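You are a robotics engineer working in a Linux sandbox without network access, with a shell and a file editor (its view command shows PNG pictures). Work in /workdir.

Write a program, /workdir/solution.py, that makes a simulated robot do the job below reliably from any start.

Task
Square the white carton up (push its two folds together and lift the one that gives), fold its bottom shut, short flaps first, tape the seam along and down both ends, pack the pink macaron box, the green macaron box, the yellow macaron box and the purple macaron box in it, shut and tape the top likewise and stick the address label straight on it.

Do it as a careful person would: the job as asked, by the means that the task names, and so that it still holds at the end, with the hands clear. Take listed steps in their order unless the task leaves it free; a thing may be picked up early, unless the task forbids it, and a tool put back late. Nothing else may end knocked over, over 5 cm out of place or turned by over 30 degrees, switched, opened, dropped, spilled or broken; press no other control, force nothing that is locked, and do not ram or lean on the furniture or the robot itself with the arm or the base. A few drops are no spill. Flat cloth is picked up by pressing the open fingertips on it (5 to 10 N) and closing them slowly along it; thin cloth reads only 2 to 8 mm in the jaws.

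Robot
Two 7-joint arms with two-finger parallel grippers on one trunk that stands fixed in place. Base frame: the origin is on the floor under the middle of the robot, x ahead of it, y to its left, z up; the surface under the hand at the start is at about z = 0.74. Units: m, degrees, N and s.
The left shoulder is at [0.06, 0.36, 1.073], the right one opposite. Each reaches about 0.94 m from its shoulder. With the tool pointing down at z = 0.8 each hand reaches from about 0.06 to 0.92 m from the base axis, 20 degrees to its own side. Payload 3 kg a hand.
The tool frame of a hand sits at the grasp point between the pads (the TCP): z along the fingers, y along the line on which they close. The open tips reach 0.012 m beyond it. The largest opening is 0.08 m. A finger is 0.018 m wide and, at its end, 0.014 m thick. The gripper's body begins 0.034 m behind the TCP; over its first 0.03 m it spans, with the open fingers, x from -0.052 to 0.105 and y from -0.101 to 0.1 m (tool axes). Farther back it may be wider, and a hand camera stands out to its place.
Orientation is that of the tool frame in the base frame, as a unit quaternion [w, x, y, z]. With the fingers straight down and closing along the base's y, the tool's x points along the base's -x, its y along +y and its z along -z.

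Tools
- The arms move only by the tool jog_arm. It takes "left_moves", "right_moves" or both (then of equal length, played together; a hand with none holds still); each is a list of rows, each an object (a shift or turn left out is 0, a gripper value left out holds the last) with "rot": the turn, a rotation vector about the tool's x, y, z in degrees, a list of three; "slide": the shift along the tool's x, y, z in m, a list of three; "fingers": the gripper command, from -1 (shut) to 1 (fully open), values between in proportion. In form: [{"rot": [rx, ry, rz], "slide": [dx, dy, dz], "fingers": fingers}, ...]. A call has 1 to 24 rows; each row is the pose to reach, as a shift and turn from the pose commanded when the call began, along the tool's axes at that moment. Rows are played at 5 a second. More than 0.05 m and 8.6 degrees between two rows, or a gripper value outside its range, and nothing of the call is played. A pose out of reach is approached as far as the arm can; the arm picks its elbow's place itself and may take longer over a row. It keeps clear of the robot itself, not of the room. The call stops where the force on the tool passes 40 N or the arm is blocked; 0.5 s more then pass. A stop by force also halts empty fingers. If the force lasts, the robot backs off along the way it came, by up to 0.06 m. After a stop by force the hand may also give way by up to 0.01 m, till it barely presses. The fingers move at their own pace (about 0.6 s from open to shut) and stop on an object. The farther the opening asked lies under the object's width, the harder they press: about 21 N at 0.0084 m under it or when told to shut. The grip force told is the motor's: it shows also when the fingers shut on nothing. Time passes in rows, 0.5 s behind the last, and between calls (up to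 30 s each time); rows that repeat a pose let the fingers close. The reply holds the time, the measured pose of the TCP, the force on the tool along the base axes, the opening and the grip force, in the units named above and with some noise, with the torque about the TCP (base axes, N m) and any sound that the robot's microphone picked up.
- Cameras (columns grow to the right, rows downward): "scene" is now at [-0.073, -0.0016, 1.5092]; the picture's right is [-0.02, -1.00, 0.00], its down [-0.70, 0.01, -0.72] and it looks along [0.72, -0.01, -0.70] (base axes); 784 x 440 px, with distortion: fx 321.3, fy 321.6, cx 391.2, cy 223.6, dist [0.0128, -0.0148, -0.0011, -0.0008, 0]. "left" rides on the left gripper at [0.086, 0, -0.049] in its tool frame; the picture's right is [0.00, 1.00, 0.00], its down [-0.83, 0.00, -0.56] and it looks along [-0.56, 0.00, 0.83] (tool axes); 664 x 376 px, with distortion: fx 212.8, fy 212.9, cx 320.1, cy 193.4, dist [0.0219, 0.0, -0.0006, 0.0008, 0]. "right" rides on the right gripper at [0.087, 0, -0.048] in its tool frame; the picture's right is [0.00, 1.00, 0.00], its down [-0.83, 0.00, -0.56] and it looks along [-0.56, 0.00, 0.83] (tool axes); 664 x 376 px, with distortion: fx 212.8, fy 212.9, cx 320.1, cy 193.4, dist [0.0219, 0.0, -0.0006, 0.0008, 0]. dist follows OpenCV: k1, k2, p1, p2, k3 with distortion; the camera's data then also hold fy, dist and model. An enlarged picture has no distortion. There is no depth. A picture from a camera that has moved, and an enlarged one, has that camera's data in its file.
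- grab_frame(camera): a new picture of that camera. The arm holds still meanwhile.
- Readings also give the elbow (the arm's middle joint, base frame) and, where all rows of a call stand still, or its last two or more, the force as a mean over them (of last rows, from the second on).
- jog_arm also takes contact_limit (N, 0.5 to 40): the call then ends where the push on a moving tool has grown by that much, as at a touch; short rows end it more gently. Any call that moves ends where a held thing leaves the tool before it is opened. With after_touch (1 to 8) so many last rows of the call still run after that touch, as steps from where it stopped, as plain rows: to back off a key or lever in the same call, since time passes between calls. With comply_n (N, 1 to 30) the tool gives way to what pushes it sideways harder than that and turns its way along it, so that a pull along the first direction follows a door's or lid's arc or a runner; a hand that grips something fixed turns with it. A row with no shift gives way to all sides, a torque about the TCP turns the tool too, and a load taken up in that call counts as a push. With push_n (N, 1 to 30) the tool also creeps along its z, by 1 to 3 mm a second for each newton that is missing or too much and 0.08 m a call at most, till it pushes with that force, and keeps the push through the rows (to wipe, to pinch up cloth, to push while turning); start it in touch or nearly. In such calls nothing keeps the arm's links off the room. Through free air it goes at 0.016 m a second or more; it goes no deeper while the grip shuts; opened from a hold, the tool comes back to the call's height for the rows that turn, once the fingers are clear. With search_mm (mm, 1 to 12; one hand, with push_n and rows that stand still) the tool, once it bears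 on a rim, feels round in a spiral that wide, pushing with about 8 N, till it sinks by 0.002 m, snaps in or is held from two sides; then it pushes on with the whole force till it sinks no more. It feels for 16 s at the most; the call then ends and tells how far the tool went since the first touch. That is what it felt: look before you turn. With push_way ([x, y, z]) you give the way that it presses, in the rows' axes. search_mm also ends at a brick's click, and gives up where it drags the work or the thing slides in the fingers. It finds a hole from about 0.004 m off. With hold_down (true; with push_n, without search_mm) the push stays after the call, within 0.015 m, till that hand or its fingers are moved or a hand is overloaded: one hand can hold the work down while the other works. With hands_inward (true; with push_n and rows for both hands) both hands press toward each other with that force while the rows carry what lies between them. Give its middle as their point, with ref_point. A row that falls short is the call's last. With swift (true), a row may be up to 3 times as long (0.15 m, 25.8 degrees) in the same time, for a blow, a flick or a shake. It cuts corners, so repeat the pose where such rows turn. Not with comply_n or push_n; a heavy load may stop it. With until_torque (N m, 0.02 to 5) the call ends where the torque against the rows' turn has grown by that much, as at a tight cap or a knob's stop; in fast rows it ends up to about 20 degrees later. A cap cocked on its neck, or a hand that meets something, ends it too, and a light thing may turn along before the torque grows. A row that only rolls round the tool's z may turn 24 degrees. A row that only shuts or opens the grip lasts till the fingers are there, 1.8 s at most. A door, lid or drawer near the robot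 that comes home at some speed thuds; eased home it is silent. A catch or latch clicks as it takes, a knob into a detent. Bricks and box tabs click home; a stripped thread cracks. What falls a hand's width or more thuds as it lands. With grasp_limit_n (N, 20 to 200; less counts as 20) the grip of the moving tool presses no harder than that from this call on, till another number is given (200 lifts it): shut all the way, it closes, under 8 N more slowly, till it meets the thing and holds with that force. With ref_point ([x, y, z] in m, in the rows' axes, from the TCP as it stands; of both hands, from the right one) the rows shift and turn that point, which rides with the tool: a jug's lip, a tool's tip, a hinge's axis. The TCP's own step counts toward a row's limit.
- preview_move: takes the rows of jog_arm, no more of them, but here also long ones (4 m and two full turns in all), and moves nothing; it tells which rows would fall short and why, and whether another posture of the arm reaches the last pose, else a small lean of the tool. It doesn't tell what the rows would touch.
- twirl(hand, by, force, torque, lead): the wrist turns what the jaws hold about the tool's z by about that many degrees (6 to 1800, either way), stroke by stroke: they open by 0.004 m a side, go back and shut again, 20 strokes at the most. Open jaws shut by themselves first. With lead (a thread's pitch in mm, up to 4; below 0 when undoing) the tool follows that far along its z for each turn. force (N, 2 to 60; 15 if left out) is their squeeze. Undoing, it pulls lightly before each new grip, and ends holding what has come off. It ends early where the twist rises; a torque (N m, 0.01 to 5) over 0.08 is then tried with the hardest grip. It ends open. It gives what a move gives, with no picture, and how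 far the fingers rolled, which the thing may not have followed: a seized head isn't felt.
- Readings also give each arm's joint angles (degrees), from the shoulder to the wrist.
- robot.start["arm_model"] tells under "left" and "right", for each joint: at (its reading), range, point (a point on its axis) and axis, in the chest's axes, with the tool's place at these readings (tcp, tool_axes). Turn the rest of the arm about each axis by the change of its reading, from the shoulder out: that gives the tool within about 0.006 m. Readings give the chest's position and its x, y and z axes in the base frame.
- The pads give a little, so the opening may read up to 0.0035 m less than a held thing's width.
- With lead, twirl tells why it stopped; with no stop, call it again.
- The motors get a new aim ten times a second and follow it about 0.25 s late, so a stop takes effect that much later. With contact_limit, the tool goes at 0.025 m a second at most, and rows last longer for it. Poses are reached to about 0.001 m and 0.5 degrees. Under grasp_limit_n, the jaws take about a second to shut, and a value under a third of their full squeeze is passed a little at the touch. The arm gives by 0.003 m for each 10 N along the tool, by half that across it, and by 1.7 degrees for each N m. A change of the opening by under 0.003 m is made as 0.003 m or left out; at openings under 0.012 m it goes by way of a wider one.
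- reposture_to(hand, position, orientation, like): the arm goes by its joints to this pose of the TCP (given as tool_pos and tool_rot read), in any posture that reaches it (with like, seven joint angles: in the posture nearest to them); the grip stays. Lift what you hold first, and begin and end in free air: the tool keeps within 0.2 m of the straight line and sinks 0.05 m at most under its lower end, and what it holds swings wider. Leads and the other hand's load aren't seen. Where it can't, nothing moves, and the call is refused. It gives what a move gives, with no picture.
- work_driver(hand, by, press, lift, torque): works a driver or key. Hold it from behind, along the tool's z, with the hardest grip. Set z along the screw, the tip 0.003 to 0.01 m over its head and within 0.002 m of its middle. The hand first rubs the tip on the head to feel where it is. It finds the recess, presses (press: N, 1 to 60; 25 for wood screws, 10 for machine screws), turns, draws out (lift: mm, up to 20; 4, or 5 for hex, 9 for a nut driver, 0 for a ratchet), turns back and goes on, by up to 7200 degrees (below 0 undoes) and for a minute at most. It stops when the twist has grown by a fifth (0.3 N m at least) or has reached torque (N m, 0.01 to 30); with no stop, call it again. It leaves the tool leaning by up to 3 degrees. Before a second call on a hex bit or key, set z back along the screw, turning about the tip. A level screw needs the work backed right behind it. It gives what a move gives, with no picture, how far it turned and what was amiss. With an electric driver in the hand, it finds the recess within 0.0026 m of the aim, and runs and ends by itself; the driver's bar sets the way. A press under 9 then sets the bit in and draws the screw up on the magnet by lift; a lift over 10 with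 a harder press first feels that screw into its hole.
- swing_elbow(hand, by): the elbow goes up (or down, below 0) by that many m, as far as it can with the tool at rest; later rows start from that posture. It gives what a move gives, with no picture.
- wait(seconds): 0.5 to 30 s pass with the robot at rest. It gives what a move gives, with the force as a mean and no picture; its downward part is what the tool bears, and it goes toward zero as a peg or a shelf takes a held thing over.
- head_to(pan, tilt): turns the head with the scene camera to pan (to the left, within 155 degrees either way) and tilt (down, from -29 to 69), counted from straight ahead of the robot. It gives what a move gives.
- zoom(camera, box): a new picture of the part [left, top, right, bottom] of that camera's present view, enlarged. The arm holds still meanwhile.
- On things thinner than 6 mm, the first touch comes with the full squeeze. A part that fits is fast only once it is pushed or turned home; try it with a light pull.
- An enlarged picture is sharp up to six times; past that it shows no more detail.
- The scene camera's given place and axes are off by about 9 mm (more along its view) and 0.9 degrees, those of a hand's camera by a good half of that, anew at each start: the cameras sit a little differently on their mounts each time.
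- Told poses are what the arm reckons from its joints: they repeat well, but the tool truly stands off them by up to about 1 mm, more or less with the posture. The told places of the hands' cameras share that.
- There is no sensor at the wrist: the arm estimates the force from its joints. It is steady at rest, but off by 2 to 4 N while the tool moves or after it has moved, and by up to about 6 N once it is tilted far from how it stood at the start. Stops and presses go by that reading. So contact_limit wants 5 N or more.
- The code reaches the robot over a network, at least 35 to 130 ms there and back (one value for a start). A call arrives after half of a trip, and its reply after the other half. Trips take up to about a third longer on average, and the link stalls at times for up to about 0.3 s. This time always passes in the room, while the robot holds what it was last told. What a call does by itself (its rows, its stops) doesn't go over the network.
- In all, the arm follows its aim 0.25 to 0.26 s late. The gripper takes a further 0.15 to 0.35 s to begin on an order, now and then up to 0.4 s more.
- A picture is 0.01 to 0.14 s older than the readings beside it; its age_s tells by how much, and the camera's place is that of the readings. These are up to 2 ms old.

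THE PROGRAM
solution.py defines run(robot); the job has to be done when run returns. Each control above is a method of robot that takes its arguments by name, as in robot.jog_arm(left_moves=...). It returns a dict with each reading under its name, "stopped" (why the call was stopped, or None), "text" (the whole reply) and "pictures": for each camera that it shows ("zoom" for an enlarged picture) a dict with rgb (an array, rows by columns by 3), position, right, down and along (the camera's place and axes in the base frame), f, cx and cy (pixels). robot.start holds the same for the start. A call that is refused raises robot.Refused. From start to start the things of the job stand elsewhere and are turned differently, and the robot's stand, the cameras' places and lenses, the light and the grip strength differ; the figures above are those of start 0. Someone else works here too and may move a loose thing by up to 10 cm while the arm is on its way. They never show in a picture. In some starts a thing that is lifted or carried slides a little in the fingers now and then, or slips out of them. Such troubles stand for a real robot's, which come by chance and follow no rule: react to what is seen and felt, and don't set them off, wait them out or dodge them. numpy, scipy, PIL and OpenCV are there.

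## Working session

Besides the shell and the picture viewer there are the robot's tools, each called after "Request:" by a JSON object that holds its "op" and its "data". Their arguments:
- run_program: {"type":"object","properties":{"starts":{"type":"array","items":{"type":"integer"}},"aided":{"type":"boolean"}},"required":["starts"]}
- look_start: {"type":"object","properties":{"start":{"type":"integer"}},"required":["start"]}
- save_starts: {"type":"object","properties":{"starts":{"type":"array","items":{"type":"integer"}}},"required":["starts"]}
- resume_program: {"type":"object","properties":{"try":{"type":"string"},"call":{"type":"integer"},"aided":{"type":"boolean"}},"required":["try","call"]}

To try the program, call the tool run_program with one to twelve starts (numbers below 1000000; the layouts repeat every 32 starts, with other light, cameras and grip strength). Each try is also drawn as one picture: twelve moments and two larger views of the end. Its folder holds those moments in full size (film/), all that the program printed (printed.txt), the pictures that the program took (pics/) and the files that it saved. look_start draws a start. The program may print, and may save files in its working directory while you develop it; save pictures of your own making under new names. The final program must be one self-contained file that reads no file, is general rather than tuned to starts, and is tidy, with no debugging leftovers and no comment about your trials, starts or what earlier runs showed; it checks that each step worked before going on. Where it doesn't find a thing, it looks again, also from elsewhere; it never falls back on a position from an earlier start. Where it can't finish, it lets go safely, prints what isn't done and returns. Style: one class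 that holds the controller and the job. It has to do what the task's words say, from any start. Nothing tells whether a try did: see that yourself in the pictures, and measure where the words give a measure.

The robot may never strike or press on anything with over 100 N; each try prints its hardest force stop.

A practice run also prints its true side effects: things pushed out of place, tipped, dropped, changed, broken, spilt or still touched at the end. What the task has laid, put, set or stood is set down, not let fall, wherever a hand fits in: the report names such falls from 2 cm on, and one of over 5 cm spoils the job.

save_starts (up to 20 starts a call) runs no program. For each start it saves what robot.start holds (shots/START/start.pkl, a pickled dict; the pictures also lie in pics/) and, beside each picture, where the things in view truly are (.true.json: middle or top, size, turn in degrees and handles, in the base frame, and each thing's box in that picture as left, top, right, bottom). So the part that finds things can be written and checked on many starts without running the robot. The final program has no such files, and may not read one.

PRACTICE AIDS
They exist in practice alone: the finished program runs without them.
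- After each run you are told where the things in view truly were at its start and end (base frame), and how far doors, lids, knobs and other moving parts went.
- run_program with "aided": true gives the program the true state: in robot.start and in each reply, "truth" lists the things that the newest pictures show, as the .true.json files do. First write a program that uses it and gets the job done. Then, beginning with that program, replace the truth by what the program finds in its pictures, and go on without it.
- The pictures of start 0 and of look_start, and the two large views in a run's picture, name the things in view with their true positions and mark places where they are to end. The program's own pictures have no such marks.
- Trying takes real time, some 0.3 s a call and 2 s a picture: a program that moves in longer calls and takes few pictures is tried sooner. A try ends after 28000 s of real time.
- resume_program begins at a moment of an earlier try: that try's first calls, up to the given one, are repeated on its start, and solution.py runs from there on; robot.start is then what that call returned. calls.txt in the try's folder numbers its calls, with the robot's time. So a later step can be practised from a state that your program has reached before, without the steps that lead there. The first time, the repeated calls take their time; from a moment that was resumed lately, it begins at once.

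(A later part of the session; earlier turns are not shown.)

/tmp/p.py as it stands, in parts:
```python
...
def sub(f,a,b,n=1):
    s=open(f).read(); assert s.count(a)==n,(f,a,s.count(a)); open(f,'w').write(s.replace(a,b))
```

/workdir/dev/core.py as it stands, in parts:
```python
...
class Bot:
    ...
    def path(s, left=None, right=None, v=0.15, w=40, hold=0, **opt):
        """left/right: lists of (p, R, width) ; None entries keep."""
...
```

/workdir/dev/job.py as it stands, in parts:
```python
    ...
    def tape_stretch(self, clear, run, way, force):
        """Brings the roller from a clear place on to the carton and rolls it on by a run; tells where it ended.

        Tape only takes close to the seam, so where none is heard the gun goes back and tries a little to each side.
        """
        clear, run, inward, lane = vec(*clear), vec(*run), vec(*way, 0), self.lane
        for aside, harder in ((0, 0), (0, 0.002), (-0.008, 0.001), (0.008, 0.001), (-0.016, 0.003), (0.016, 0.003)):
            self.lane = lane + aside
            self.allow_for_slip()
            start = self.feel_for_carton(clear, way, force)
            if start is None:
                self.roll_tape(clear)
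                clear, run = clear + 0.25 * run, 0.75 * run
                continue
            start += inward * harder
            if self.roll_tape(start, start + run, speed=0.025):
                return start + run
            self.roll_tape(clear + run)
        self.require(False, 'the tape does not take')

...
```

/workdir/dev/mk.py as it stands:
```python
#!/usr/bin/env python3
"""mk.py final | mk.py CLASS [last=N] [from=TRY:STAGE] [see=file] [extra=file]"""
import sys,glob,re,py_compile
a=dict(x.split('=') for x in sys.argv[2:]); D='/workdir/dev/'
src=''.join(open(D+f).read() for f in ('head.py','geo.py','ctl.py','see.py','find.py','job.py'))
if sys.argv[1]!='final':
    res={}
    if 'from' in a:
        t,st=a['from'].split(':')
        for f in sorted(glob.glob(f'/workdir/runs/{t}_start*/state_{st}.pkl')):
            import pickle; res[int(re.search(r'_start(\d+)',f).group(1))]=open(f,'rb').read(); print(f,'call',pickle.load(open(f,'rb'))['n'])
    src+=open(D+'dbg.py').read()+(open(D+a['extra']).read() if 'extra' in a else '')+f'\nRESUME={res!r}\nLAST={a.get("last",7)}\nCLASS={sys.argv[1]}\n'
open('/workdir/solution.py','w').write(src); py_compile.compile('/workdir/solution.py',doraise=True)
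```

```bash
cd /workdir/dev; cat /tmp/p.py; python3 - <<'E'
import sys; sys.path.insert(0,'/tmp')
from p import sub
sub('job.py',"""        for aside, harder in ((0, 0), (0, 0.002), (-0.008, 0.001), (0.008, 0.001), (-0.016, 0.003), (0.016, 0.003)):
""","""        for aside, harder in ((0, 0), (0, 0.002), (-0.008, 0.002), (0.008, 0.002), (-0.016, 0.003), (0.016, 0.003),
                              (0, 0.004), (-0.024, 0.004), (0.024, 0.004)):
""")
E
cat dbg.py; ./mk.py Logged
```

```text
import re
def sub(f,a,b,n=1):
    s=open(f).read(); assert s.count(a)==n,(f,a,s.count(a)); open(f,'w').write(s.replace(a,b))


# ======================================================================= development only
import inspect, os, pickle, time, traceback
np.set_printoptions(precision=4, suppress=True, linewidth=200)
T0 = time.time()
EDGES = [.5, .45, .4, .5, .5, .5, .45, .45, .45, .4, .45, .45, .4, .5, .4, .45, .5, .5, .45, .5, .35, .45, .45, .45, .45, .5]
BACKS = [.976, .896, .804, .944, .892, .98, .9, .916, .92, .844, .82, .896, .852, .944, .84, .876, .918, .988, .846, .948, .746, .846, .9, .9, .936, .9]
NAMES = dict({b: b + ' macaron box' for b in BOXES}, gun='red tape gun', label='address label')
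def log(*a):
    with open('log.txt', 'a') as f: f.write(' '.join(str(x) for x in a) + '\n')
def start_no(): return int(re.search(r'_start(\d+)', os.getcwd()).group(1))
def block(c, half, z0, z1):
    return np.array([c + vec(i * half[0], j * half[1], z) for i in (-1, 1) for j in (-1, 1) for z in (z0, z1)])
SIDES = [-.59, -.54, -.59, -.59, -.54, -.59, -.59, -.64, -.69, -.69, -.54, -.69, -.59, -.57, -.64, -.585, -.534, -.538, -.538, -.69, -.642, -.538, -.538, -.59, -.59, -.69]
class Logged(Packer):
    def __init__(s, robot):
        s.n = 0; s.truth = {}; s.fresh = {}; s.np = 0; s.stage = ''
        s.note(robot.start)
        if RESUME:
            robot.start.setdefault('pictures', {})
            s.set_up_cameras = lambda: None
        super().__init__(robot)
        if RESUME:
            s.__dict__.update(pickle.loads(RESUME[start_no()]))
            log('resumed at', s.stage, s.n)
    def note(s, rep):
        if rep.get('truth'): s.fresh = {t['name']: t for t in rep['truth']}; s.truth.update(s.fresh)
    def where(s):
        st = [f'{f.function}:{f.lineno}' for f in inspect.stack(0)[2:9] if f.function not in ('move', 'move_one', 'move_both', 'call', 'set_fingers', 'run', 'go', 'picture', '<listcomp>', 'views_of')]
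        return '<'.join(st[:2])
    def call(s, control, **k):
        s.n += 1
        rep = super().call(control, **k); s.note(rep)
        if control not in ('zoom', 'grab_frame'):
            open('full.txt', 'a').write('#%d %s\n%s\n' % (s.n, s.where(), rep['text']))
            hands = [h for h in HANDS if h + '_moves' in k or k.get('hand') == h] or HANDS
            out = ['#%d t%.0f %s %s' % (s.n, s.readings['time'], s.where(), '' if control == 'jog_arm' else control)]
            for h in HANDS:
                F = s.force(h)
                if h in hands: out.append('%s%s F%s o%.0f' % (h[0].upper(), np.round(s.measured(h)[0] * 1000).astype(int), np.round(F).astype(int), s.opening(h) * 1000))
                elif np.linalg.norm(F) > 6: out.append('%s F%s' % (h[0], np.round(F).astype(int)))
            if s.held and s.held['colour'] == 'red': out.append('T%s' % np.round(s.readings['right_torque'], 1)); out.append(s.gun_truth())
            out += re.findall(r'heard:.*', rep['text'])
            if rep['stopped']: out.append('STOP ' + rep['stopped'][:110]); open('stops.txt', 'a').write('#%d %s\n' % (s.n, rep['text']))
            for b in BOXES:
                t = s.fresh.get(NAMES[b])
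                for h in HANDS:
                    if t and .03 < s.opening(h) < .06 and np.linalg.norm(t['centre'] - s.measured(h)[0]) < .06: out.append('%s%s t%.0f' % (b, np.round(s.measured(h)[1].T @ (t['centre'] - s.measured(h)[0]) * 1000).astype(int), t['tilt']))
            log(re.sub(r'\[ +', '[', re.sub(' +', ' ', ' '.join(out))), '|', s.ct())
        return rep
    def note_arrival(s, hand, position, axes):
        ok = super().note_arrival(hand, position, axes); lag = s.measured(hand)[0] - position
        if np.linalg.norm(lag) > .003 + .0004 * np.linalg.norm(s.force(hand)): log('  LAG', hand, np.round(lag * 1000), 'F%.0f' % np.linalg.norm(s.force(hand)), 'resync' * (s.aim[hand][0] is not position))
        return ok
    def gun_truth(s):
        t = s.fresh.get('red tape gun')
        if not t: return ''
        p, M = s.measured(RIGHT)
        return 'g%.0f gun%s t%s' % (s.readings['right_gripper_force'], np.round((M.T @ (vec(*t['centre']) - p) - s.held['pose'][0]) * 1000).astype(int), t.get('tilt'))
    def ct(s):
        out = []
        for n, t in s.fresh.items():
            if n == 'white carton inside': out.append('in%s y%.0f' % (np.round(vec(*t.get('top', t.get('centre'))) * 1000).astype(int), t['yaw']))
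            elif n.startswith('white carton ') and abs(t['now']) > 2.5: out.append(''.join(w[0] for w in n.split()[2:]) + '%.0f' % t['now'])
        return ' '.join(sorted(out))
    def picture(s, camera, points=None):
        v = super().picture(camera, points); s.np += 1
        os.makedirs('views', exist_ok=True)
        d = dict(v, tones=None, corrections=dict(s.corrections), held=s.held, rgb=cv2.imencode('.png', v['rgb'])[1], truth=dict(s.truth), fresh=dict(s.fresh), where=s.where(), stage=s.stage, n=s.n, tag=getattr(s, 'tag', ''),
                 hands={h: (*s.measured(h), s.opening(h)) for h in HANDS}, guess=(s.centre, s.yaw, s.rim), mounts=s.mounts, things=dict(s.things))
        pickle.dump(d, open('views/%03d_%s.pkl' % (s.n, camera), 'wb'))
        return v
    KEEP = 'n truth things table_edge table_back table_side centre yaw rim held corrections mounts stage unpacked gun_home fallen'.split()
    def save(s, name):
        s.stage = name
        pickle.dump({k: getattr(s, k) for k in s.KEEP if hasattr(s, k)}, open('state_%s.pkl' % name, 'wb'))
        log('=== stage', name, 'after call', s.n, 't=%.0f wall=%.0f' % (s.readings['time'], time.time() - T0))
    def steps(s):
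        def wrapped(i, f):
            def go():
                s.save(str(i))
                try: f()
                except Exception: log(traceback.format_exc()[-700:]); raise
                if i == LAST: s.save(str(i + 1))
            return go
        first = int(s.stage) if s.stage else 0
        return [(n, wrapped(i, f)) for i, (n, f) in enumerate(super().steps())][first:LAST + 1]
    def true_thing(s, name):
        T = s.truth
        if name == 'flat':
            i = T['white carton inside']; a = heading(i['yaw'])
            if 'white carton' in s.fresh: c = vec(*T['white carton']['centre']) + a * .08
            else: c = vec(*i['top']) + np.cross(Z, a) * .05 + a * .08
            return c * [1, 1, 0], wrap(i['yaw'] + 90, 180)
        t = T[NAMES[name]]
        return vec(*t['centre']) * [1, 1, 0], wrap(t['yaw'] + 90, 180) if name == 'label' else t['yaw']
    def true_carton(s):
        T = s.fresh; i = T['white carton inside']; a = heading(i['yaw']); p = vec(*i['top']) * [1, 1, 0]
        th = [T[k]['now'] if 'back' not in k else 180 - T[k]['now'] for k in ('white carton left wall', 'white carton right wall', 'white carton back wall') if k in T]
        th = th[0] if th else 90
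        m = np.cross(Z, a) * (1 if s.rim == RIM_BOTTOM_UP else -1)
        if 'white carton' in T: m = np.cross(Z, a) * np.sign(np.cross(Z, a) @ (p - T['white carton']['centre']))
        return p + .08 * (a * cos(th) + m * (sin(th) - 1)), wrap(i['yaw'] - 20, 180) + 20, th
    def err(s, name):
        try:
            if name != 'flat' and NAMES[name] not in s.fresh: return 'no truth'
            c, y = s.true_thing(name); e = s.things[name]
            return 'err %s %.0f' % (np.round((e[0] - c)[:2] * 1000).astype(int), wrap(e[1] - y, 180))
        except KeyError: return 'no truth'
    def locate(s, *a, **k):
        r = super().locate(*a, **k); s.shares = getattr(s, 'shares', [])[-3:] + [r]; return r
    def look_for(s, name, *a):
        r = super().look_for(name, *a); flat = s.shares[-1][1]; s.shares[-1] = r
        if name in s.fallen and r[1] > .25: log('   fallen', np.round(r[0], 3), '%.2f (flat %.2f)' % (r[1], flat), s.fresh.get(NAMES[name]))
        return r
    def sight(s, name, cameras, least):
        s.tag = 'sight ' + name; old = s.things[name]; ok = super().sight(name, cameras, least)
        log('  sight', name, cameras, ok, '%.2f' % s.shares[-1][1], 'moved', np.round((s.things[name][0] - old[0])[:2] * 1000).astype(int), s.err(name)); return ok
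    def scan_table(s, names):
        s.tag = 'scan'; N = list(names); super().scan_table(names); s.fresh = dict(s.truth)
        log('  scan', ' | '.join('%s %s %.0f %s' % (n, np.round(s.things[n][0][:2], 3), s.things[n][1], s.err(n)) for n in N), 'edge', s.table_edge, s.table_back, s.table_side)
    def calibrate(s):
        s.tag = 'calib'; ok = super().calibrate()
        log('  calib', ok, (np.array(list(s.corrections.values())) * ([1000] * 3 + [1] * 3)).round(1).tolist()); return ok
    def find_carton(s, short, long):
        s.tag = 'carton %d %d' % (short, long); old = s.centre, s.yaw; ok = super().find_carton(short, long)
        st, sh = max(s.shares[-2:], key=lambda f: f[1])
        try: c, yaw, th = s.true_carton(); e = 'err %s %.1f' % (np.round((st[:2] - c[:2]) * 1000).astype(int), wrap(st[2] - yaw, 180))
        except KeyError: e = ''
        log('  carton', ok, '%.2f' % sh, np.round(st[3:]).astype(int), 'moved', np.round((s.centre - old[0])[:2] * 1000).astype(int), round(s.yaw - old[1]), e)
        return ok
    def seen_in_fingers(s):
        s.tag = 'held ' + s.held['colour']; st, sh = super().seen_in_fingers()
        log('  held', np.round(st[[2, 4]] * [1000, 1], 1), '%.2f' % sh); return st, sh
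    def colour_share(s, views, colour, points):
        r = super().colour_share(views, colour, points); log('  share', colour, '%.3f' % r); return r
    def views_of(s, centre, reach, *a):
        if reach == (0.1, 0.1): s.tag = 'label in hand'
        return super().views_of(centre, reach, *a)
    def find_stripe(s, views, place, slope):
        r = super().find_stripe(views, place, slope); st, sh = s.shares[-1]; t = s.fresh.get('address label')
        log('  stripe', r, '%.2f' % sh, np.round((st[:2] - place[:2]) * 1000), t and (t['centre'], wrap(t['yaw'] + 90 - s.yaw, 180), t['tilt'])); return r
def run(robot):
    CLASS(robot).run()
```

Request:
{"op": "run_program", "data": {"starts": [26,27,28,29,30,31,48,49]}}

```text
start 26: the program ran to its end; ended at 842 s after 482 calls; force stops 0; side effects: none; picture: runs/043_start26/film.png
truly, at the start (base frame, m): white carton middle [0.732, 0.134, 0.742], turned -96.0 degrees; pink macaron box middle [0.611, 0.345, 0.762], turned -138.0 degrees; white carton inside top [0.683, 0.14, 0.823], turned -96.0 degrees; green macaron box middle [0.641, 0.493, 0.762], turned -92.0 degrees; yellow macaron box middle [0.589, -0.416, 0.762], turned -46.0 degrees; purple macaron box middle [0.848, -0.449, 0.762], turned 133.0 degrees; address label middle [0.805, 0.35, 0.815], turned -90.0 degrees; red tape gun middle [0.714, -0.251, 0.769], turned 2.0 degrees; white carton right wall middle [0.711, -0.06, 0.745], turned to 2.0 degrees (shut 90.0, open 0.0); white carton right bottom flap middle [0.619, -0.049, 0.745], turned to -0.0 degrees (shut 90.0, open 0.0); white carton back wall middle [0.715, -0.024, 0.751], turned to 178.0 degrees (shut 90.0, open 0.0); white carton back bottom flap middle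 [0.619, -0.014, 0.751], turned to 0.0 degrees (shut 90.0, open 0.0); white carton left bottom flap middle [0.644, 0.18, 0.748], turned to 0.0 degrees (shut 90.0, open 0.0); white carton back top flap middle [0.81, -0.035, 0.751], turned to 0.0 degrees (shut 90.0, open 0.0); white carton front bottom flap middle [0.636, 0.145, 0.742], turned to 0.0 degrees (shut 90.0, open 0.0); label feeder middle [0.831, 0.35, 0.777], turned -90.0 degrees
truly, at the end (base frame, m): white carton middle [0.604, 0.081, 0.797], turned -12.0 degrees; pink macaron box middle [0.674, -0.017, 0.77], turned -103.0 degrees; white carton inside top [0.587, 0.001, 0.748], turned -12.0 degrees; green macaron box middle [0.503, 0.019, 0.77], turned -102.0 degrees; purple macaron box middle [0.55, 0.013, 0.769], turned 78.0 degrees; address label middle [0.595, 0.035, 0.855], turned -103.0 degrees; white carton back top flap middle [0.584, -0.041, 0.853], turned to 89.9 degrees (shut 90.0, open 0.0); white carton front top flap middle [0.595, 0.041, 0.853], turned to 90.2 degrees (shut 90.0, open 0.0); white carton left top flap middle [0.515, 0.018, 0.849], turned to 90.0 degrees (shut 90.0, open 0.0); white carton back wall middle [0.575, -0.08, 0.797], turned to 92.3 degrees (shut 90.0, open 0.0); white carton right top flap middle [0.664, -0.017, 0.849], turned to 90.0 degrees (shut 90.0, open 0.0); red tape gun middle [0.716, -0.249, 0.769], turned 1.0 degrees; white carton left wall middle [0.475, 0.025, 0.797], turned to 87.6 degrees (shut 90.0, open 0.0); white carton right wall middle [0.704, -0.025, 0.797], turned to 87.7 degrees (shut 90.0, open 0.0)
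truly, parts that move: white carton right wall turns from 90 (shut) to 0 (open) degrees: 2 at the start, 2 to 125.4 on the way, 87.7 at the end; white carton right bottom flap turns from 90 (shut) to 0 (open) degrees: -0 at the start, -0 to 123.7 on the way, 89.7 at the end; white carton back wall turns from 90 (shut) to 0 (open) degrees: 178 at the start, 54.6 to 178 on the way, 92.3 at the end; white carton back bottom flap turns from 90 (shut) to 0 (open) degrees: 0 at the start, -78.2 to 90.3 on the way, 90 at the end; white carton left bottom flap turns from 90 (shut) to 0 (open) degrees: 0 at the start, 0 to 118.6 on the way, 89.7 at the end; white carton back top flap turns from 90 (shut) to 0 (open) degrees: 0 at the start, -85.9 to 90.3 on the way, 89.9 at the end; white carton front bottom flap turns from 90 (shut) to 0 (open) degrees: 0 at the start, -78.9 to 90.1 on the way, 90 at the end; white carton left wall turns from 90 (shut) to 0 (open) degrees: 2 at the start, 2 to 125.4 on the way, 87.6 at the end
The carton is packed, taped and labelled.

start 27: the program ran to its end; ended at 786 s after 422 calls; force stops 0; side effects: none; picture: runs/043_start27/film.png
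truly, at the start (base frame, m): white carton middle [0.574, 0.057, 0.742], turned -81.0 degrees; pink macaron box middle [0.601, 0.241, 0.762], turned 17.0 degrees; white carton inside top [0.525, 0.049, 0.823], turned -81.0 degrees; green macaron box middle [0.626, 0.396, 0.762], turned 46.0 degrees; yellow macaron box middle [0.594, -0.525, 0.762], turned -30.0 degrees; purple macaron box middle [0.889, -0.458, 0.762], turned 146.0 degrees; address label middle [0.781, 0.313, 0.815], turned -111.0 degrees; white carton back bottom flap middle [0.503, -0.116, 0.751], turned to 0.0 degrees (shut 90.0, open 0.0); white carton back wall middle [0.598, -0.102, 0.751], turned to 178.0 degrees (shut 90.0, open 0.0); white carton back top flap middle [0.693, -0.087, 0.751], turned to 0.0 degrees (shut 90.0, open 0.0); red tape gun middle [0.716, -0.286, 0.769], turned -11.0 degrees; white carton left wall middle [0.569, 0.091, 0.748], turned to 2.0 degrees (shut 90.0, open 0.0); white carton front bottom flap middle [0.479, 0.042, 0.742], turned to 0.0 degrees (shut 90.0, open 0.0); white carton left top flap middle [0.66, 0.105, 0.748], turned to 0.0 degrees (shut 90.0, open 0.0); white carton left bottom flap middle [0.478, 0.078, 0.748], turned to 0.0 degrees (shut 90.0, open 0.0); label feeder middle [0.805, 0.304, 0.777], turned -111.0 degrees
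truly, at the end (base frame, m): white carton middle [0.568, 0.093, 0.797], turned -12.0 degrees; pink macaron box middle [0.641, -0.007, 0.77], turned -101.0 degrees; white carton inside top [0.551, 0.013, 0.748], turned -12.0 degrees; green macaron box middle [0.468, 0.029, 0.77], turned 78.0 degrees; purple macaron box middle [0.515, 0.02, 0.769], turned 78.0 degrees; address label middle [0.561, 0.047, 0.855], turned -102.0 degrees; white carton front top flap middle [0.559, 0.053, 0.853], turned to 90.2 degrees (shut 90.0, open 0.0); white carton back top flap middle [0.549, -0.029, 0.853], turned to 89.9 degrees (shut 90.0, open 0.0); white carton left top flap middle [0.48, 0.029, 0.849], turned to 89.9 degrees (shut 90.0, open 0.0); white carton back wall middle [0.541, -0.069, 0.797], turned to 92.4 degrees (shut 90.0, open 0.0); white carton right top flap middle [0.629, -0.005, 0.849], turned to 89.9 degrees (shut 90.0, open 0.0); red tape gun middle [0.719, -0.289, 0.769], turned -11.0 degrees; white carton left wall middle [0.44, 0.035, 0.797], turned to 87.6 degrees (shut 90.0, open 0.0); label feeder middle [0.805, 0.304, 0.777], turned -111.0 degrees; white carton right wall middle [0.669, -0.012, 0.797], turned to 87.6 degrees (shut 90.0, open 0.0)
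truly, parts that move: white carton back bottom flap turns from 90 (shut) to 0 (open) degrees: 0 at the start, -78.7 to 90.4 on the way, 90 at the end; white carton back wall turns from 90 (shut) to 0 (open) degrees: 178 at the start, 54 to 178 on the way, 92.4 at the end; white carton back top flap turns from 90 (shut) to 0 (open) degrees: 0 at the start, -86.2 to 90.3 on the way, 89.9 at the end; white carton left wall turns from 90 (shut) to 0 (open) degrees: 2 at the start, 2 to 126 on the way, 87.6 at the end; white carton front bottom flap turns from 90 (shut) to 0 (open) degrees: 0 at the start, -78.6 to 90.3 on the way, 90 at the end; white carton left top flap turns from 90 (shut) to 0 (open) degrees: 0 at the start, -98 to 122.1 on the way, 89.9 at the end; white carton left bottom flap turns from 90 (shut) to 0 (open) degrees: 0 at the start, 0 to 121.8 on the way, 89.7 at the end; white carton right bottom flap turns from 90 (shut) to 0 (open) degrees: -0 at the start, -0 to 121.4 on the way, 89.8 at the end
The carton is packed, taped and labelled.

start 28: the program ran to its end; ended at 761 s after 413 calls; force stops 0; side effects: none; picture: runs/043_start28/film.png
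truly, at the start (base frame, m): white carton middle [0.695, 0.13, 0.742], turned -90.0 degrees; pink macaron box middle [0.669, 0.347, 0.762], turned 176.0 degrees; white carton inside top [0.645, 0.13, 0.823], turned -90.0 degrees; green macaron box middle [0.685, 0.477, 0.762], turned -7.0 degrees; yellow macaron box middle [0.61, -0.41, 0.762], turned 142.0 degrees; purple macaron box middle [0.752, -0.46, 0.762], turned -70.0 degrees; address label middle [0.805, 0.35, 0.815], turned -90.0 degrees; red tape gun middle [0.714, -0.251, 0.769], turned 2.0 degrees; white carton right wall middle [0.695, -0.065, 0.745], turned to 2.0 degrees (shut 90.0, open 0.0); white carton right bottom flap middle [0.603, -0.065, 0.745], turned to -0.0 degrees (shut 90.0, open 0.0); white carton back wall middle [0.695, -0.03, 0.751], turned to 178.0 degrees (shut 90.0, open 0.0); white carton back bottom flap middle [0.599, -0.03, 0.751], turned to 0.0 degrees (shut 90.0, open 0.0); white carton right top flap middle [0.787, -0.065, 0.745], turned to -0.0 degrees (shut 90.0, open 0.0); white carton back top flap middle [0.791, -0.03, 0.751], turned to 0.0 degrees (shut 90.0, open 0.0); white carton left bottom flap middle [0.602, 0.165, 0.748], turned to 0.0 degrees (shut 90.0, open 0.0); white carton front bottom flap middle [0.599, 0.13, 0.742], turned to 0.0 degrees (shut 90.0, open 0.0)
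truly, at the end (base frame, m): white carton middle [0.601, 0.081, 0.797], turned -12.0 degrees; pink macaron box middle [0.672, -0.018, 0.77], turned 78.0 degrees; white carton inside top [0.584, 0.001, 0.748], turned -12.0 degrees; green macaron box middle [0.5, 0.017, 0.77], turned -101.0 degrees; address label middle [0.595, 0.034, 0.855], turned -102.0 degrees; white carton back top flap middle [0.582, -0.04, 0.853], turned to 89.9 degrees (shut 90.0, open 0.0); white carton front top flap middle [0.593, 0.041, 0.853], turned to 90.2 degrees (shut 90.0, open 0.0); white carton left top flap middle [0.513, 0.018, 0.849], turned to 90.0 degrees (shut 90.0, open 0.0); white carton back wall middle [0.573, -0.08, 0.797], turned to 92.4 degrees (shut 90.0, open 0.0); white carton right top flap middle [0.662, -0.017, 0.849], turned to 90.0 degrees (shut 90.0, open 0.0); red tape gun middle [0.718, -0.25, 0.769], turned 1.0 degrees; white carton left wall middle [0.473, 0.025, 0.797], turned to 87.6 degrees (shut 90.0, open 0.0); white carton right wall middle [0.702, -0.024, 0.797], turned to 87.6 degrees (shut 90.0, open 0.0)
truly, parts that move: white carton right wall turns from 90 (shut) to 0 (open) degrees: 2 at the start, 2 to 126.1 on the way, 87.6 at the end; white carton right bottom flap turns from 90 (shut) to 0 (open) degrees: -0 at the start, -0 to 121.3 on the way, 89.7 at the end; white carton back wall turns from 90 (shut) to 0 (open) degrees: 178 at the start, 53.9 to 178 on the way, 92.4 at the end; white carton back bottom flap turns from 90 (shut) to 0 (open) degrees: 0 at the start, -78.4 to 90.3 on the way, 90 at the end; white carton right top flap turns from 90 (shut) to 0 (open) degrees: -0 at the start, -97.1 to 122.6 on the way, 90 at the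 end; white carton back top flap turns from 90 (shut) to 0 (open) degrees: 0 at the start, -85.1 to 90.4 on the way, 89.9 at the end; white carton left bottom flap turns from 90 (shut) to 0 (open) degrees: 0 at the start, 0 to 118.9 on the way, 89.7 at the end; white carton front bottom flap turns from 90 (shut) to 0 (open) degrees: 0 at the start, -78 to 90.3 on the way, 90 at the end
The carton is packed, taped and labelled.

start 29: the program ran to its end; ended at 165 s after 84 calls; force stops 0; side effects: none; picture: runs/043_start29/film.png
truly, at the start (base frame, m): white carton middle [0.702, 0.009, 0.742], turned -82.0 degrees; pink macaron box middle [0.755, 0.243, 0.762], turned -25.0 degrees; white carton inside top [0.653, 0.002, 0.823], turned -82.0 degrees; green macaron box middle [0.7, 0.374, 0.762], turned 173.0 degrees; yellow macaron box middle [0.622, -0.516, 0.762], turned 77.0 degrees; purple macaron box middle [0.826, -0.482, 0.762], turned -172.0 degrees; address label middle [0.907, 0.251, 0.815], turned -94.0 degrees; white carton right bottom flap middle [0.636, -0.197, 0.745], turned to -0.0 degrees (shut 90.0, open 0.0); white carton back bottom flap middle [0.627, -0.163, 0.751], turned to 0.0 degrees (shut 90.0, open 0.0); white carton back wall middle [0.723, -0.15, 0.751], turned to 178.0 degrees (shut 90.0, open 0.0); red tape gun middle [0.78, -0.323, 0.769], turned 1.0 degrees; white carton front bottom flap middle [0.606, -0.004, 0.742], turned to 0.0 degrees (shut 90.0, open 0.0); white carton left bottom flap middle [0.606, 0.031, 0.748], turned to 0.0 degrees (shut 90.0, open 0.0); white carton back top flap middle [0.818, -0.137, 0.751], turned to 0.0 degrees (shut 90.0, open 0.0); white carton left wall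 middle [0.697, 0.043, 0.748], turned to 2.0 degrees (shut 90.0, open 0.0); white carton left top flap middle [0.789, 0.056, 0.748], turned to 0.0 degrees (shut 90.0, open 0.0)
truly, at the end (base frame, m): white carton middle [0.651, 0.08, 0.876], turned 170.0 degrees; pink macaron box middle [0.755, 0.243, 0.762], turned -25.0 degrees; white carton inside top [0.637, 0.0, 0.926], turned 170.0 degrees; green macaron box middle [0.7, 0.374, 0.762], turned 173.0 degrees; yellow macaron box middle [0.622, -0.516, 0.762], turned 77.0 degrees; purple macaron box middle [0.77, -0.473, 0.762], turned -173.0 degrees; address label middle [0.907, 0.251, 0.815], turned -94.0 degrees; white carton back bottom flap middle [0.612, -0.104, 0.964], turned to -37.4 degrees (shut 90.0, open 0.0); white carton front bottom flap middle [0.656, 0.105, 0.964], turned to -38.0 degrees (shut 90.0, open 0.0); white carton right bottom flap middle [0.557, 0.013, 0.94], turned to 72.5 degrees (shut 90.0, open 0.0); white carton back wall middle [0.617, -0.08, 0.876], turned to 92.0 degrees (shut 90.0, open 0.0); white carton right wall middle [0.519, 0.021, 0.876], turned to 88.0 degrees (shut 90.0, open 0.0); white carton left bottom flap middle [0.711, -0.012, 0.942], turned to 70.4 degrees (shut 90.0, open 0.0); white carton back top flap middle [0.617, -0.079, 0.78], turned to 0.6 degrees (shut 90.0, open 0.0); white carton front top flap middle [0.651, 0.08, 0.78], turned to 0.5 degrees (shut 90.0, open 0.0); white carton left wall middle [0.749, -0.021, 0.876], turned to 88.0 degrees (shut 90.0, open 0.0)
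truly, parts that move: white carton right bottom flap turns from 90 (shut) to 0 (open) degrees: -0 at the start, -0 to 121.5 on the way, 72.5 at the end; white carton back bottom flap turns from 90 (shut) to 0 (open) degrees: 0 at the start, -77.4 to 0 on the way, -37.4 at the end; white carton back wall turns from 90 (shut) to 0 (open) degrees: 178 at the start, 53.5 to 178 on the way, 92 at the end; white carton front bottom flap turns from 90 (shut) to 0 (open) degrees: 0 at the start, -79 to 0.2 on the way, -38 at the end; white carton left bottom flap turns from 90 (shut) to 0 (open) degrees: 0 at the start, 0 to 118.2 on the way, 70.4 at the end; white carton back top flap turns from 90 (shut) to 0 (open) degrees: 0 at the start, -0.3 to 1.1 on the way, 0.6 at the end; white carton left wall turns from 90 (shut) to 0 (open) degrees: 2 at the start, 2 to 126.5 on the way, 88 at the end; white carton left top flap turns from 90 (shut) to 0 (open) degrees: 0 at the start, 0 to 0 on the way, 0 at the end
Stopped because the right hand fell short of its goal. Not done: fold its bottom shut; tape the bottom; turn the carton upright; pack the boxes; fold the top shut; tape the top; stick the label on

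start 30: the program ran to its end; ended at 763 s after 417 calls; force stops 0; side effects: none; picture: runs/043_start30/film.png
truly, at the start (base frame, m): white carton middle [0.608, 0.176, 0.742], turned -84.0 degrees; pink macaron box middle [0.598, 0.36, 0.762], turned 20.0 degrees; white carton inside top [0.559, 0.17, 0.823], turned -84.0 degrees; green macaron box middle [0.585, 0.539, 0.762], turned -32.0 degrees; yellow macaron box middle [0.559, -0.358, 0.762], turned 3.0 degrees; purple macaron box middle [0.841, -0.398, 0.762], turned -102.0 degrees; address label middle [0.806, 0.416, 0.815], turned -96.0 degrees; red tape gun middle [0.636, -0.174, 0.769], turned 15.0 degrees; white carton left bottom flap middle [0.513, 0.201, 0.748], turned to 0.0 degrees (shut 90.0, open 0.0); white carton right bottom flap middle [0.538, -0.028, 0.745], turned to -0.0 degrees (shut 90.0, open 0.0); white carton right wall middle [0.629, -0.018, 0.745], turned to 2.0 degrees (shut 90.0, open 0.0); white carton back bottom flap middle [0.53, 0.006, 0.751], turned to 0.0 degrees (shut 90.0, open 0.0); white carton back wall middle [0.626, 0.017, 0.751], turned to 178.0 degrees (shut 90.0, open 0.0); white carton front bottom flap middle [0.513, 0.165, 0.742], turned to 0.0 degrees (shut 90.0, open 0.0); white carton left wall middle [0.604, 0.211, 0.748], turned to 2.0 degrees (shut 90.0, open 0.0); white carton back top flap middle [0.721, 0.027, 0.751], turned to 0.0 degrees (shut 90.0, open 0.0)
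truly, at the end (base frame, m): white carton middle [0.548, 0.108, 0.797], turned -12.0 degrees; pink macaron box middle [0.623, 0.011, 0.77], turned -101.0 degrees; white carton inside top [0.532, 0.028, 0.748], turned -12.0 degrees; green macaron box middle [0.45, 0.045, 0.77], turned -102.0 degrees; yellow macaron box middle [0.577, 0.02, 0.77], turned 79.0 degrees; purple macaron box middle [0.497, 0.037, 0.769], turned -102.0 degrees; address label middle [0.542, 0.062, 0.855], turned -102.0 degrees; white carton front top flap middle [0.54, 0.068, 0.853], turned to 90.2 degrees (shut 90.0, open 0.0); white carton left top flap middle [0.461, 0.044, 0.849], turned to 89.9 degrees (shut 90.0, open 0.0); white carton back top flap middle [0.53, -0.013, 0.853], turned to 89.9 degrees (shut 90.0, open 0.0); white carton right top flap middle [0.609, 0.011, 0.849], turned to 89.9 degrees (shut 90.0, open 0.0); red tape gun middle [0.639, -0.183, 0.769], turned 14.0 degrees; white carton back wall middle [0.521, -0.053, 0.797], turned to 92.4 degrees (shut 90.0, open 0.0); white carton left wall middle [0.42, 0.051, 0.797], turned to 87.6 degrees (shut 90.0, open 0.0); white carton front bottom flap middle [0.54, 0.068, 0.742], turned to 90.0 degrees (shut 90.0, open 0.0); white carton right wall middle [0.649, 0.004, 0.797], turned to 87.6 degrees (shut 90.0, open 0.0)
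truly, parts that move: white carton left bottom flap turns from 90 (shut) to 0 (open) degrees: 0 at the start, 0 to 117.8 on the way, 89.7 at the end; white carton right bottom flap turns from 90 (shut) to 0 (open) degrees: -0 at the start, -0 to 122.8 on the way, 89.7 at the end; white carton right wall turns from 90 (shut) to 0 (open) degrees: 2 at the start, 2 to 125.5 on the way, 87.6 at the end; white carton back bottom flap turns from 90 (shut) to 0 (open) degrees: 0 at the start, -78.6 to 90.3 on the way, 90 at the end; white carton back wall turns from 90 (shut) to 0 (open) degrees: 178 at the start, 54.5 to 178 on the way, 92.4 at the end; white carton front bottom flap turns from 90 (shut) to 0 (open) degrees: 0 at the start, -78.5 to 90.3 on the way, 90 at the end; white carton left wall turns from 90 (shut) to 0 (open) degrees: 2 at the start, 2 to 125.5 on the way, 87.6 at the end; white carton back top flap turns from 90 (shut) to 0 (open) degrees: 0 at the start, -85.9 to 90.3 on the way, 89.9 at the end
The carton is packed, taped and labelled.

start 31: the program ran to its end; ended at 772 s after 429 calls; force stops 0; side effects: none; picture: runs/043_start31/film.png
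truly, at the start (base frame, m): white carton middle [0.682, 0.058, 0.742], turned -86.0 degrees; pink macaron box middle [0.484, 0.286, 0.762], turned 95.0 degrees; white carton inside top [0.633, 0.055, 0.823], turned -86.0 degrees; green macaron box middle [0.642, 0.392, 0.762], turned -122.0 degrees; yellow macaron box middle [0.566, -0.48, 0.762], turned -89.0 degrees; purple macaron box middle [0.77, -0.475, 0.762], turned 115.0 degrees; address label middle [0.785, 0.274, 0.815], turned -102.0 degrees; red tape gun middle [0.646, -0.283, 0.769], turned -15.0 degrees; white carton back bottom flap middle [0.597, -0.108, 0.751], turned to 0.0 degrees (shut 90.0, open 0.0); white carton back wall middle [0.693, -0.101, 0.751], turned to 178.0 degrees (shut 90.0, open 0.0); white carton back top flap middle [0.789, -0.095, 0.751], turned to 0.0 degrees (shut 90.0, open 0.0); white carton left bottom flap middle [0.587, 0.087, 0.748], turned to 0.0 degrees (shut 90.0, open 0.0); white carton front bottom flap middle [0.586, 0.052, 0.742], turned to 0.0 degrees (shut 90.0, open 0.0); white carton left wall middle [0.68, 0.093, 0.748], turned to 2.0 degrees (shut 90.0, open 0.0); label feeder middle [0.81, 0.269, 0.777], turned -102.0 degrees; white carton front top flap middle [0.778, 0.065, 0.742], turned to 0.0 degrees (shut 90.0, open 0.0)
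truly, at the end (base frame, m): white carton middle [0.562, 0.093, 0.797], turned -12.0 degrees; pink macaron box middle [0.632, -0.006, 0.77], turned 78.0 degrees; white carton inside top [0.544, 0.013, 0.748], turned -12.0 degrees; green macaron box middle [0.463, 0.03, 0.77], turned -103.0 degrees; address label middle [0.555, 0.049, 0.855], turned -103.0 degrees; white carton front top flap middle [0.553, 0.053, 0.853], turned to 90.3 degrees (shut 90.0, open 0.0); white carton back top flap middle [0.541, -0.028, 0.853], turned to 90.0 degrees (shut 90.0, open 0.0); white carton left top flap middle [0.473, 0.03, 0.849], turned to 90.0 degrees (shut 90.0, open 0.0); red tape gun middle [0.646, -0.285, 0.769], turned -15.0 degrees; white carton back wall middle [0.533, -0.068, 0.797], turned to 92.3 degrees (shut 90.0, open 0.0); white carton right top flap middle [0.621, -0.005, 0.849], turned to 90.0 degrees (shut 90.0, open 0.0); white carton left wall middle [0.433, 0.038, 0.797], turned to 87.7 degrees (shut 90.0, open 0.0); white carton right wall middle [0.661, -0.013, 0.797], turned to 87.7 degrees (shut 90.0, open 0.0); label feeder middle [0.81, 0.269, 0.777], turned -102.0 degrees; white carton front bottom flap middle [0.553, 0.053, 0.742], turned to 90.0 degrees (shut 90.0, open 0.0)
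truly, parts that move: white carton back bottom flap turns from 90 (shut) to 0 (open) degrees: 0 at the start, -77.9 to 90.3 on the way, 90 at the end; white carton back wall turns from 90 (shut) to 0 (open) degrees: 178 at the start, 54.2 to 178 on the way, 92.3 at the end; white carton back top flap turns from 90 (shut) to 0 (open) degrees: 0 at the start, -85.6 to 90.3 on the way, 90 at the end; white carton left bottom flap turns from 90 (shut) to 0 (open) degrees: 0 at the start, 0 to 119.8 on the way, 89.7 at the end; white carton front bottom flap turns from 90 (shut) to 0 (open) degrees: 0 at the start, -78.8 to 90.3 on the way, 90 at the end; white carton left wall turns from 90 (shut) to 0 (open) degrees: 2 at the start, 2 to 125.8 on the way, 87.7 at the end; white carton front top flap turns from 90 (shut) to 0 (open) degrees: 0 at the start, -84.6 to 90.3 on the way, 90.3 at the end; white carton right bottom flap turns from 90 (shut) to 0 (open) degrees: -0 at the start, -0 to 122.4 on the way, 89.7 at the end
The carton is packed, taped and labelled.

start 48: the program ran to its end; ended at 415 s after 227 calls; force stops 1, the hardest at 40 N; side effects: none; picture: runs/043_start48/film.png
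truly, at the start (base frame, m): white carton middle [0.644, 0.18, 0.742], turned -90.0 degrees; pink macaron box middle [0.689, 0.439, 0.762], turned -91.0 degrees; white carton inside top [0.594, 0.18, 0.823], turned -90.0 degrees; green macaron box middle [0.578, 0.473, 0.762], turned 135.0 degrees; yellow macaron box middle [0.877, -0.368, 0.762], turned 132.0 degrees; purple macaron box middle [0.579, -0.361, 0.762], turned -3.0 degrees; address label middle [0.773, 0.403, 0.815], turned -95.0 degrees; white carton right bottom flap middle [0.552, -0.015, 0.745], turned to -0.0 degrees (shut 90.0, open 0.0); white carton back bottom flap middle [0.548, 0.02, 0.751], turned to 0.0 degrees (shut 90.0, open 0.0); white carton back wall middle [0.645, 0.02, 0.751], turned to 178.0 degrees (shut 90.0, open 0.0); red tape gun middle [0.678, -0.174, 0.769], turned 3.0 degrees; white carton back top flap middle [0.741, 0.021, 0.751], turned to 0.0 degrees (shut 90.0, open 0.0); white carton front bottom flap middle [0.547, 0.18, 0.742], turned to 0.0 degrees (shut 90.0, open 0.0); white carton left bottom flap middle [0.551, 0.215, 0.748], turned to 0.0 degrees (shut 90.0, open 0.0); white carton left wall middle [0.644, 0.215, 0.748], turned to 2.0 degrees (shut 90.0, open 0.0); label feeder middle [0.799, 0.401, 0.777], turned -95.0 degrees
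truly, at the end (base frame, m): white carton middle [0.604, 0.12, 0.797], turned -14.0 degrees; pink macaron box middle [0.685, 0.415, 0.762], turned -91.0 degrees; white carton inside top [0.584, 0.04, 0.748], turned -14.0 degrees; green macaron box middle [0.578, 0.473, 0.762], turned 135.0 degrees; yellow macaron box middle [0.877, -0.368, 0.762], turned 132.0 degrees; purple macaron box middle [0.579, -0.361, 0.762], turned -3.0 degrees; address label middle [0.773, 0.403, 0.815], turned -95.0 degrees; white carton front top flap middle [0.612, 0.148, 0.881], turned to -46.5 degrees (shut 90.0, open 0.0); white carton back top flap middle [0.563, -0.069, 0.881], turned to -46.6 degrees (shut 90.0, open 0.0); white carton left top flap middle [0.441, 0.075, 0.872], turned to -56.5 degrees (shut 90.0, open 0.0); white carton left wall middle [0.474, 0.068, 0.797], turned to 87.6 degrees (shut 90.0, open 0.0); white carton back wall middle [0.57, -0.041, 0.797], turned to 92.4 degrees (shut 90.0, open 0.0); red tape gun middle [0.677, -0.172, 0.769], turned 3.0 degrees; white carton right top flap middle [0.734, 0.004, 0.872], turned to -56.2 degrees (shut 90.0, open 0.0); white carton front bottom flap middle [0.594, 0.08, 0.742], turned to 90.1 degrees (shut 90.0, open 0.0); white carton left bottom flap middle [0.514, 0.06, 0.746], turned to 89.8 degrees (shut 90.0, open 0.0)
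truly, parts that move: white carton right bottom flap turns from 90 (shut) to 0 (open) degrees: -0 at the start, -0 to 117.6 on the way, 89.9 at the end; white carton back bottom flap turns from 90 (shut) to 0 (open) degrees: 0 at the start, -77.8 to 90.3 on the way, 90 at the end; white carton back wall turns from 90 (shut) to 0 (open) degrees: 178 at the start, 53.8 to 178 on the way, 92.4 at the end; white carton back top flap turns from 90 (shut) to 0 (open) degrees: 0 at the start, -85.1 to 3.4 on the way, -46.6 at the end; white carton front bottom flap turns from 90 (shut) to 0 (open) degrees: 0 at the start, -78.3 to 90.3 on the way, 90.1 at the end; white carton left bottom flap turns from 90 (shut) to 0 (open) degrees: 0 at the start, 0 to 123.8 on the way, 89.8 at the end; white carton left wall turns from 90 (shut) to 0 (open) degrees: 2 at the start, 2 to 126.2 on the way, 87.6 at the end; white carton left top flap turns from 90 (shut) to 0 (open) degrees: 0 at the start, -98.9 to 0 on the way, -56.5 at the end
Stopped because stopped in row 2 (left hand): the force on the tool passed its limit at 40 N (the readings are from after the stop); the commanded pose is now the measured one. Not done: pack the boxes; fold the top shut; tape the top; stick the label on

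start 49: the program ran to its end; ended at 821 s after 443 calls; force stops 0; side effects: none; picture: runs/043_start49/film.png
truly, at the start (base frame, m): pink macaron box middle [0.709, 0.536, 0.762], turned -152.0 degrees; white carton inside top [0.636, 0.214, 0.823], turned -78.0 degrees; green macaron box middle [0.556, 0.468, 0.762], turned 89.0 degrees; yellow macaron box middle [0.587, -0.398, 0.762], turned -140.0 degrees; purple macaron box middle [0.76, -0.408, 0.762], turned -128.0 degrees; address label middle [0.838, 0.391, 0.815], turned -88.0 degrees; red tape gun middle [0.672, -0.182, 0.769], turned 3.0 degrees; white carton left bottom flap middle [0.587, 0.239, 0.748], turned to 0.0 degrees (shut 90.0, open 0.0); white carton front bottom flap middle [0.591, 0.204, 0.742], turned to 0.0 degrees (shut 90.0, open 0.0); white carton left wall middle [0.677, 0.258, 0.748], turned to 2.0 degrees (shut 90.0, open 0.0); white carton right bottom flap middle [0.635, 0.014, 0.745], turned to -0.0 degrees (shut 90.0, open 0.0); white carton back bottom flap middle [0.624, 0.047, 0.751], turned to 0.0 degrees (shut 90.0, open 0.0); white carton right wall middle [0.726, 0.033, 0.745], turned to 2.0 degrees (shut 90.0, open 0.0); white carton back wall middle [0.718, 0.068, 0.751], turned to 178.0 degrees (shut 90.0, open 0.0); white carton left top flap middle [0.768, 0.278, 0.748], turned to 0.0 degrees (shut 90.0, open 0.0); white carton front top flap middle [0.779, 0.244, 0.742], turned to 0.0 degrees (shut 90.0, open 0.0)
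truly, at the end (base frame, m): white carton middle [0.593, 0.119, 0.797], turned -9.0 degrees; pink macaron box middle [0.668, 0.02, 0.77], turned -98.0 degrees; white carton inside top [0.581, 0.038, 0.748], turned -9.0 degrees; green macaron box middle [0.495, 0.047, 0.77], turned 81.0 degrees; purple macaron box middle [0.545, 0.041, 0.769], turned -100.0 degrees; address label middle [0.587, 0.07, 0.855], turned -99.0 degrees; white carton front top flap middle [0.587, 0.079, 0.853], turned to 90.3 degrees (shut 90.0, open 0.0); white carton left top flap middle [0.508, 0.05, 0.849], turned to 90.0 degrees (shut 90.0, open 0.0); white carton back top flap middle [0.579, -0.003, 0.853], turned to 89.9 degrees (shut 90.0, open 0.0); white carton right top flap middle [0.658, 0.025, 0.849], turned to 90.0 degrees (shut 90.0, open 0.0); red tape gun middle [0.67, -0.181, 0.769], turned 4.0 degrees; white carton left wall middle [0.468, 0.055, 0.797], turned to 88.1 degrees (shut 90.0, open 0.0); white carton back wall middle [0.573, -0.044, 0.797], turned to 91.9 degrees (shut 90.0, open 0.0); white carton front bottom flap middle [0.587, 0.079, 0.742], turned to 90.0 degrees (shut 90.0, open 0.0); white carton left bottom flap middle [0.508, 0.05, 0.745], turned to 89.7 degrees (shut 90.0, open 0.0)
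truly, parts that move: white carton left bottom flap turns from 90 (shut) to 0 (open) degrees: 0 at the start, 0 to 124.9 on the way, 89.7 at the end; white carton front bottom flap turns from 90 (shut) to 0 (open) degrees: 0 at the start, -79.4 to 90.3 on the way, 90 at the end; white carton left wall turns from 90 (shut) to 0 (open) degrees: 2 at the start, 2 to 125.3 on the way, 88.1 at the end; white carton right bottom flap turns from 90 (shut) to 0 (open) degrees: -0 at the start, -0 to 118.8 on the way, 89.7 at the end; white carton back bottom flap turns from 90 (shut) to 0 (open) degrees: 0 at the start, -78.7 to 90.4 on the way, 90 at the end; white carton right wall turns from 90 (shut) to 0 (open) degrees: 2 at the start, 2 to 125.3 on the way, 88.1 at the end; white carton back wall turns from 90 (shut) to 0 (open) degrees: 178 at the start, 54.7 to 178 on the way, 91.9 at the end; white carton left top flap turns from 90 (shut) to 0 (open) degrees: 0 at the start, -98.7 to 120.3 on the way, 90 at the end
The carton is packed, taped and labelled.
```

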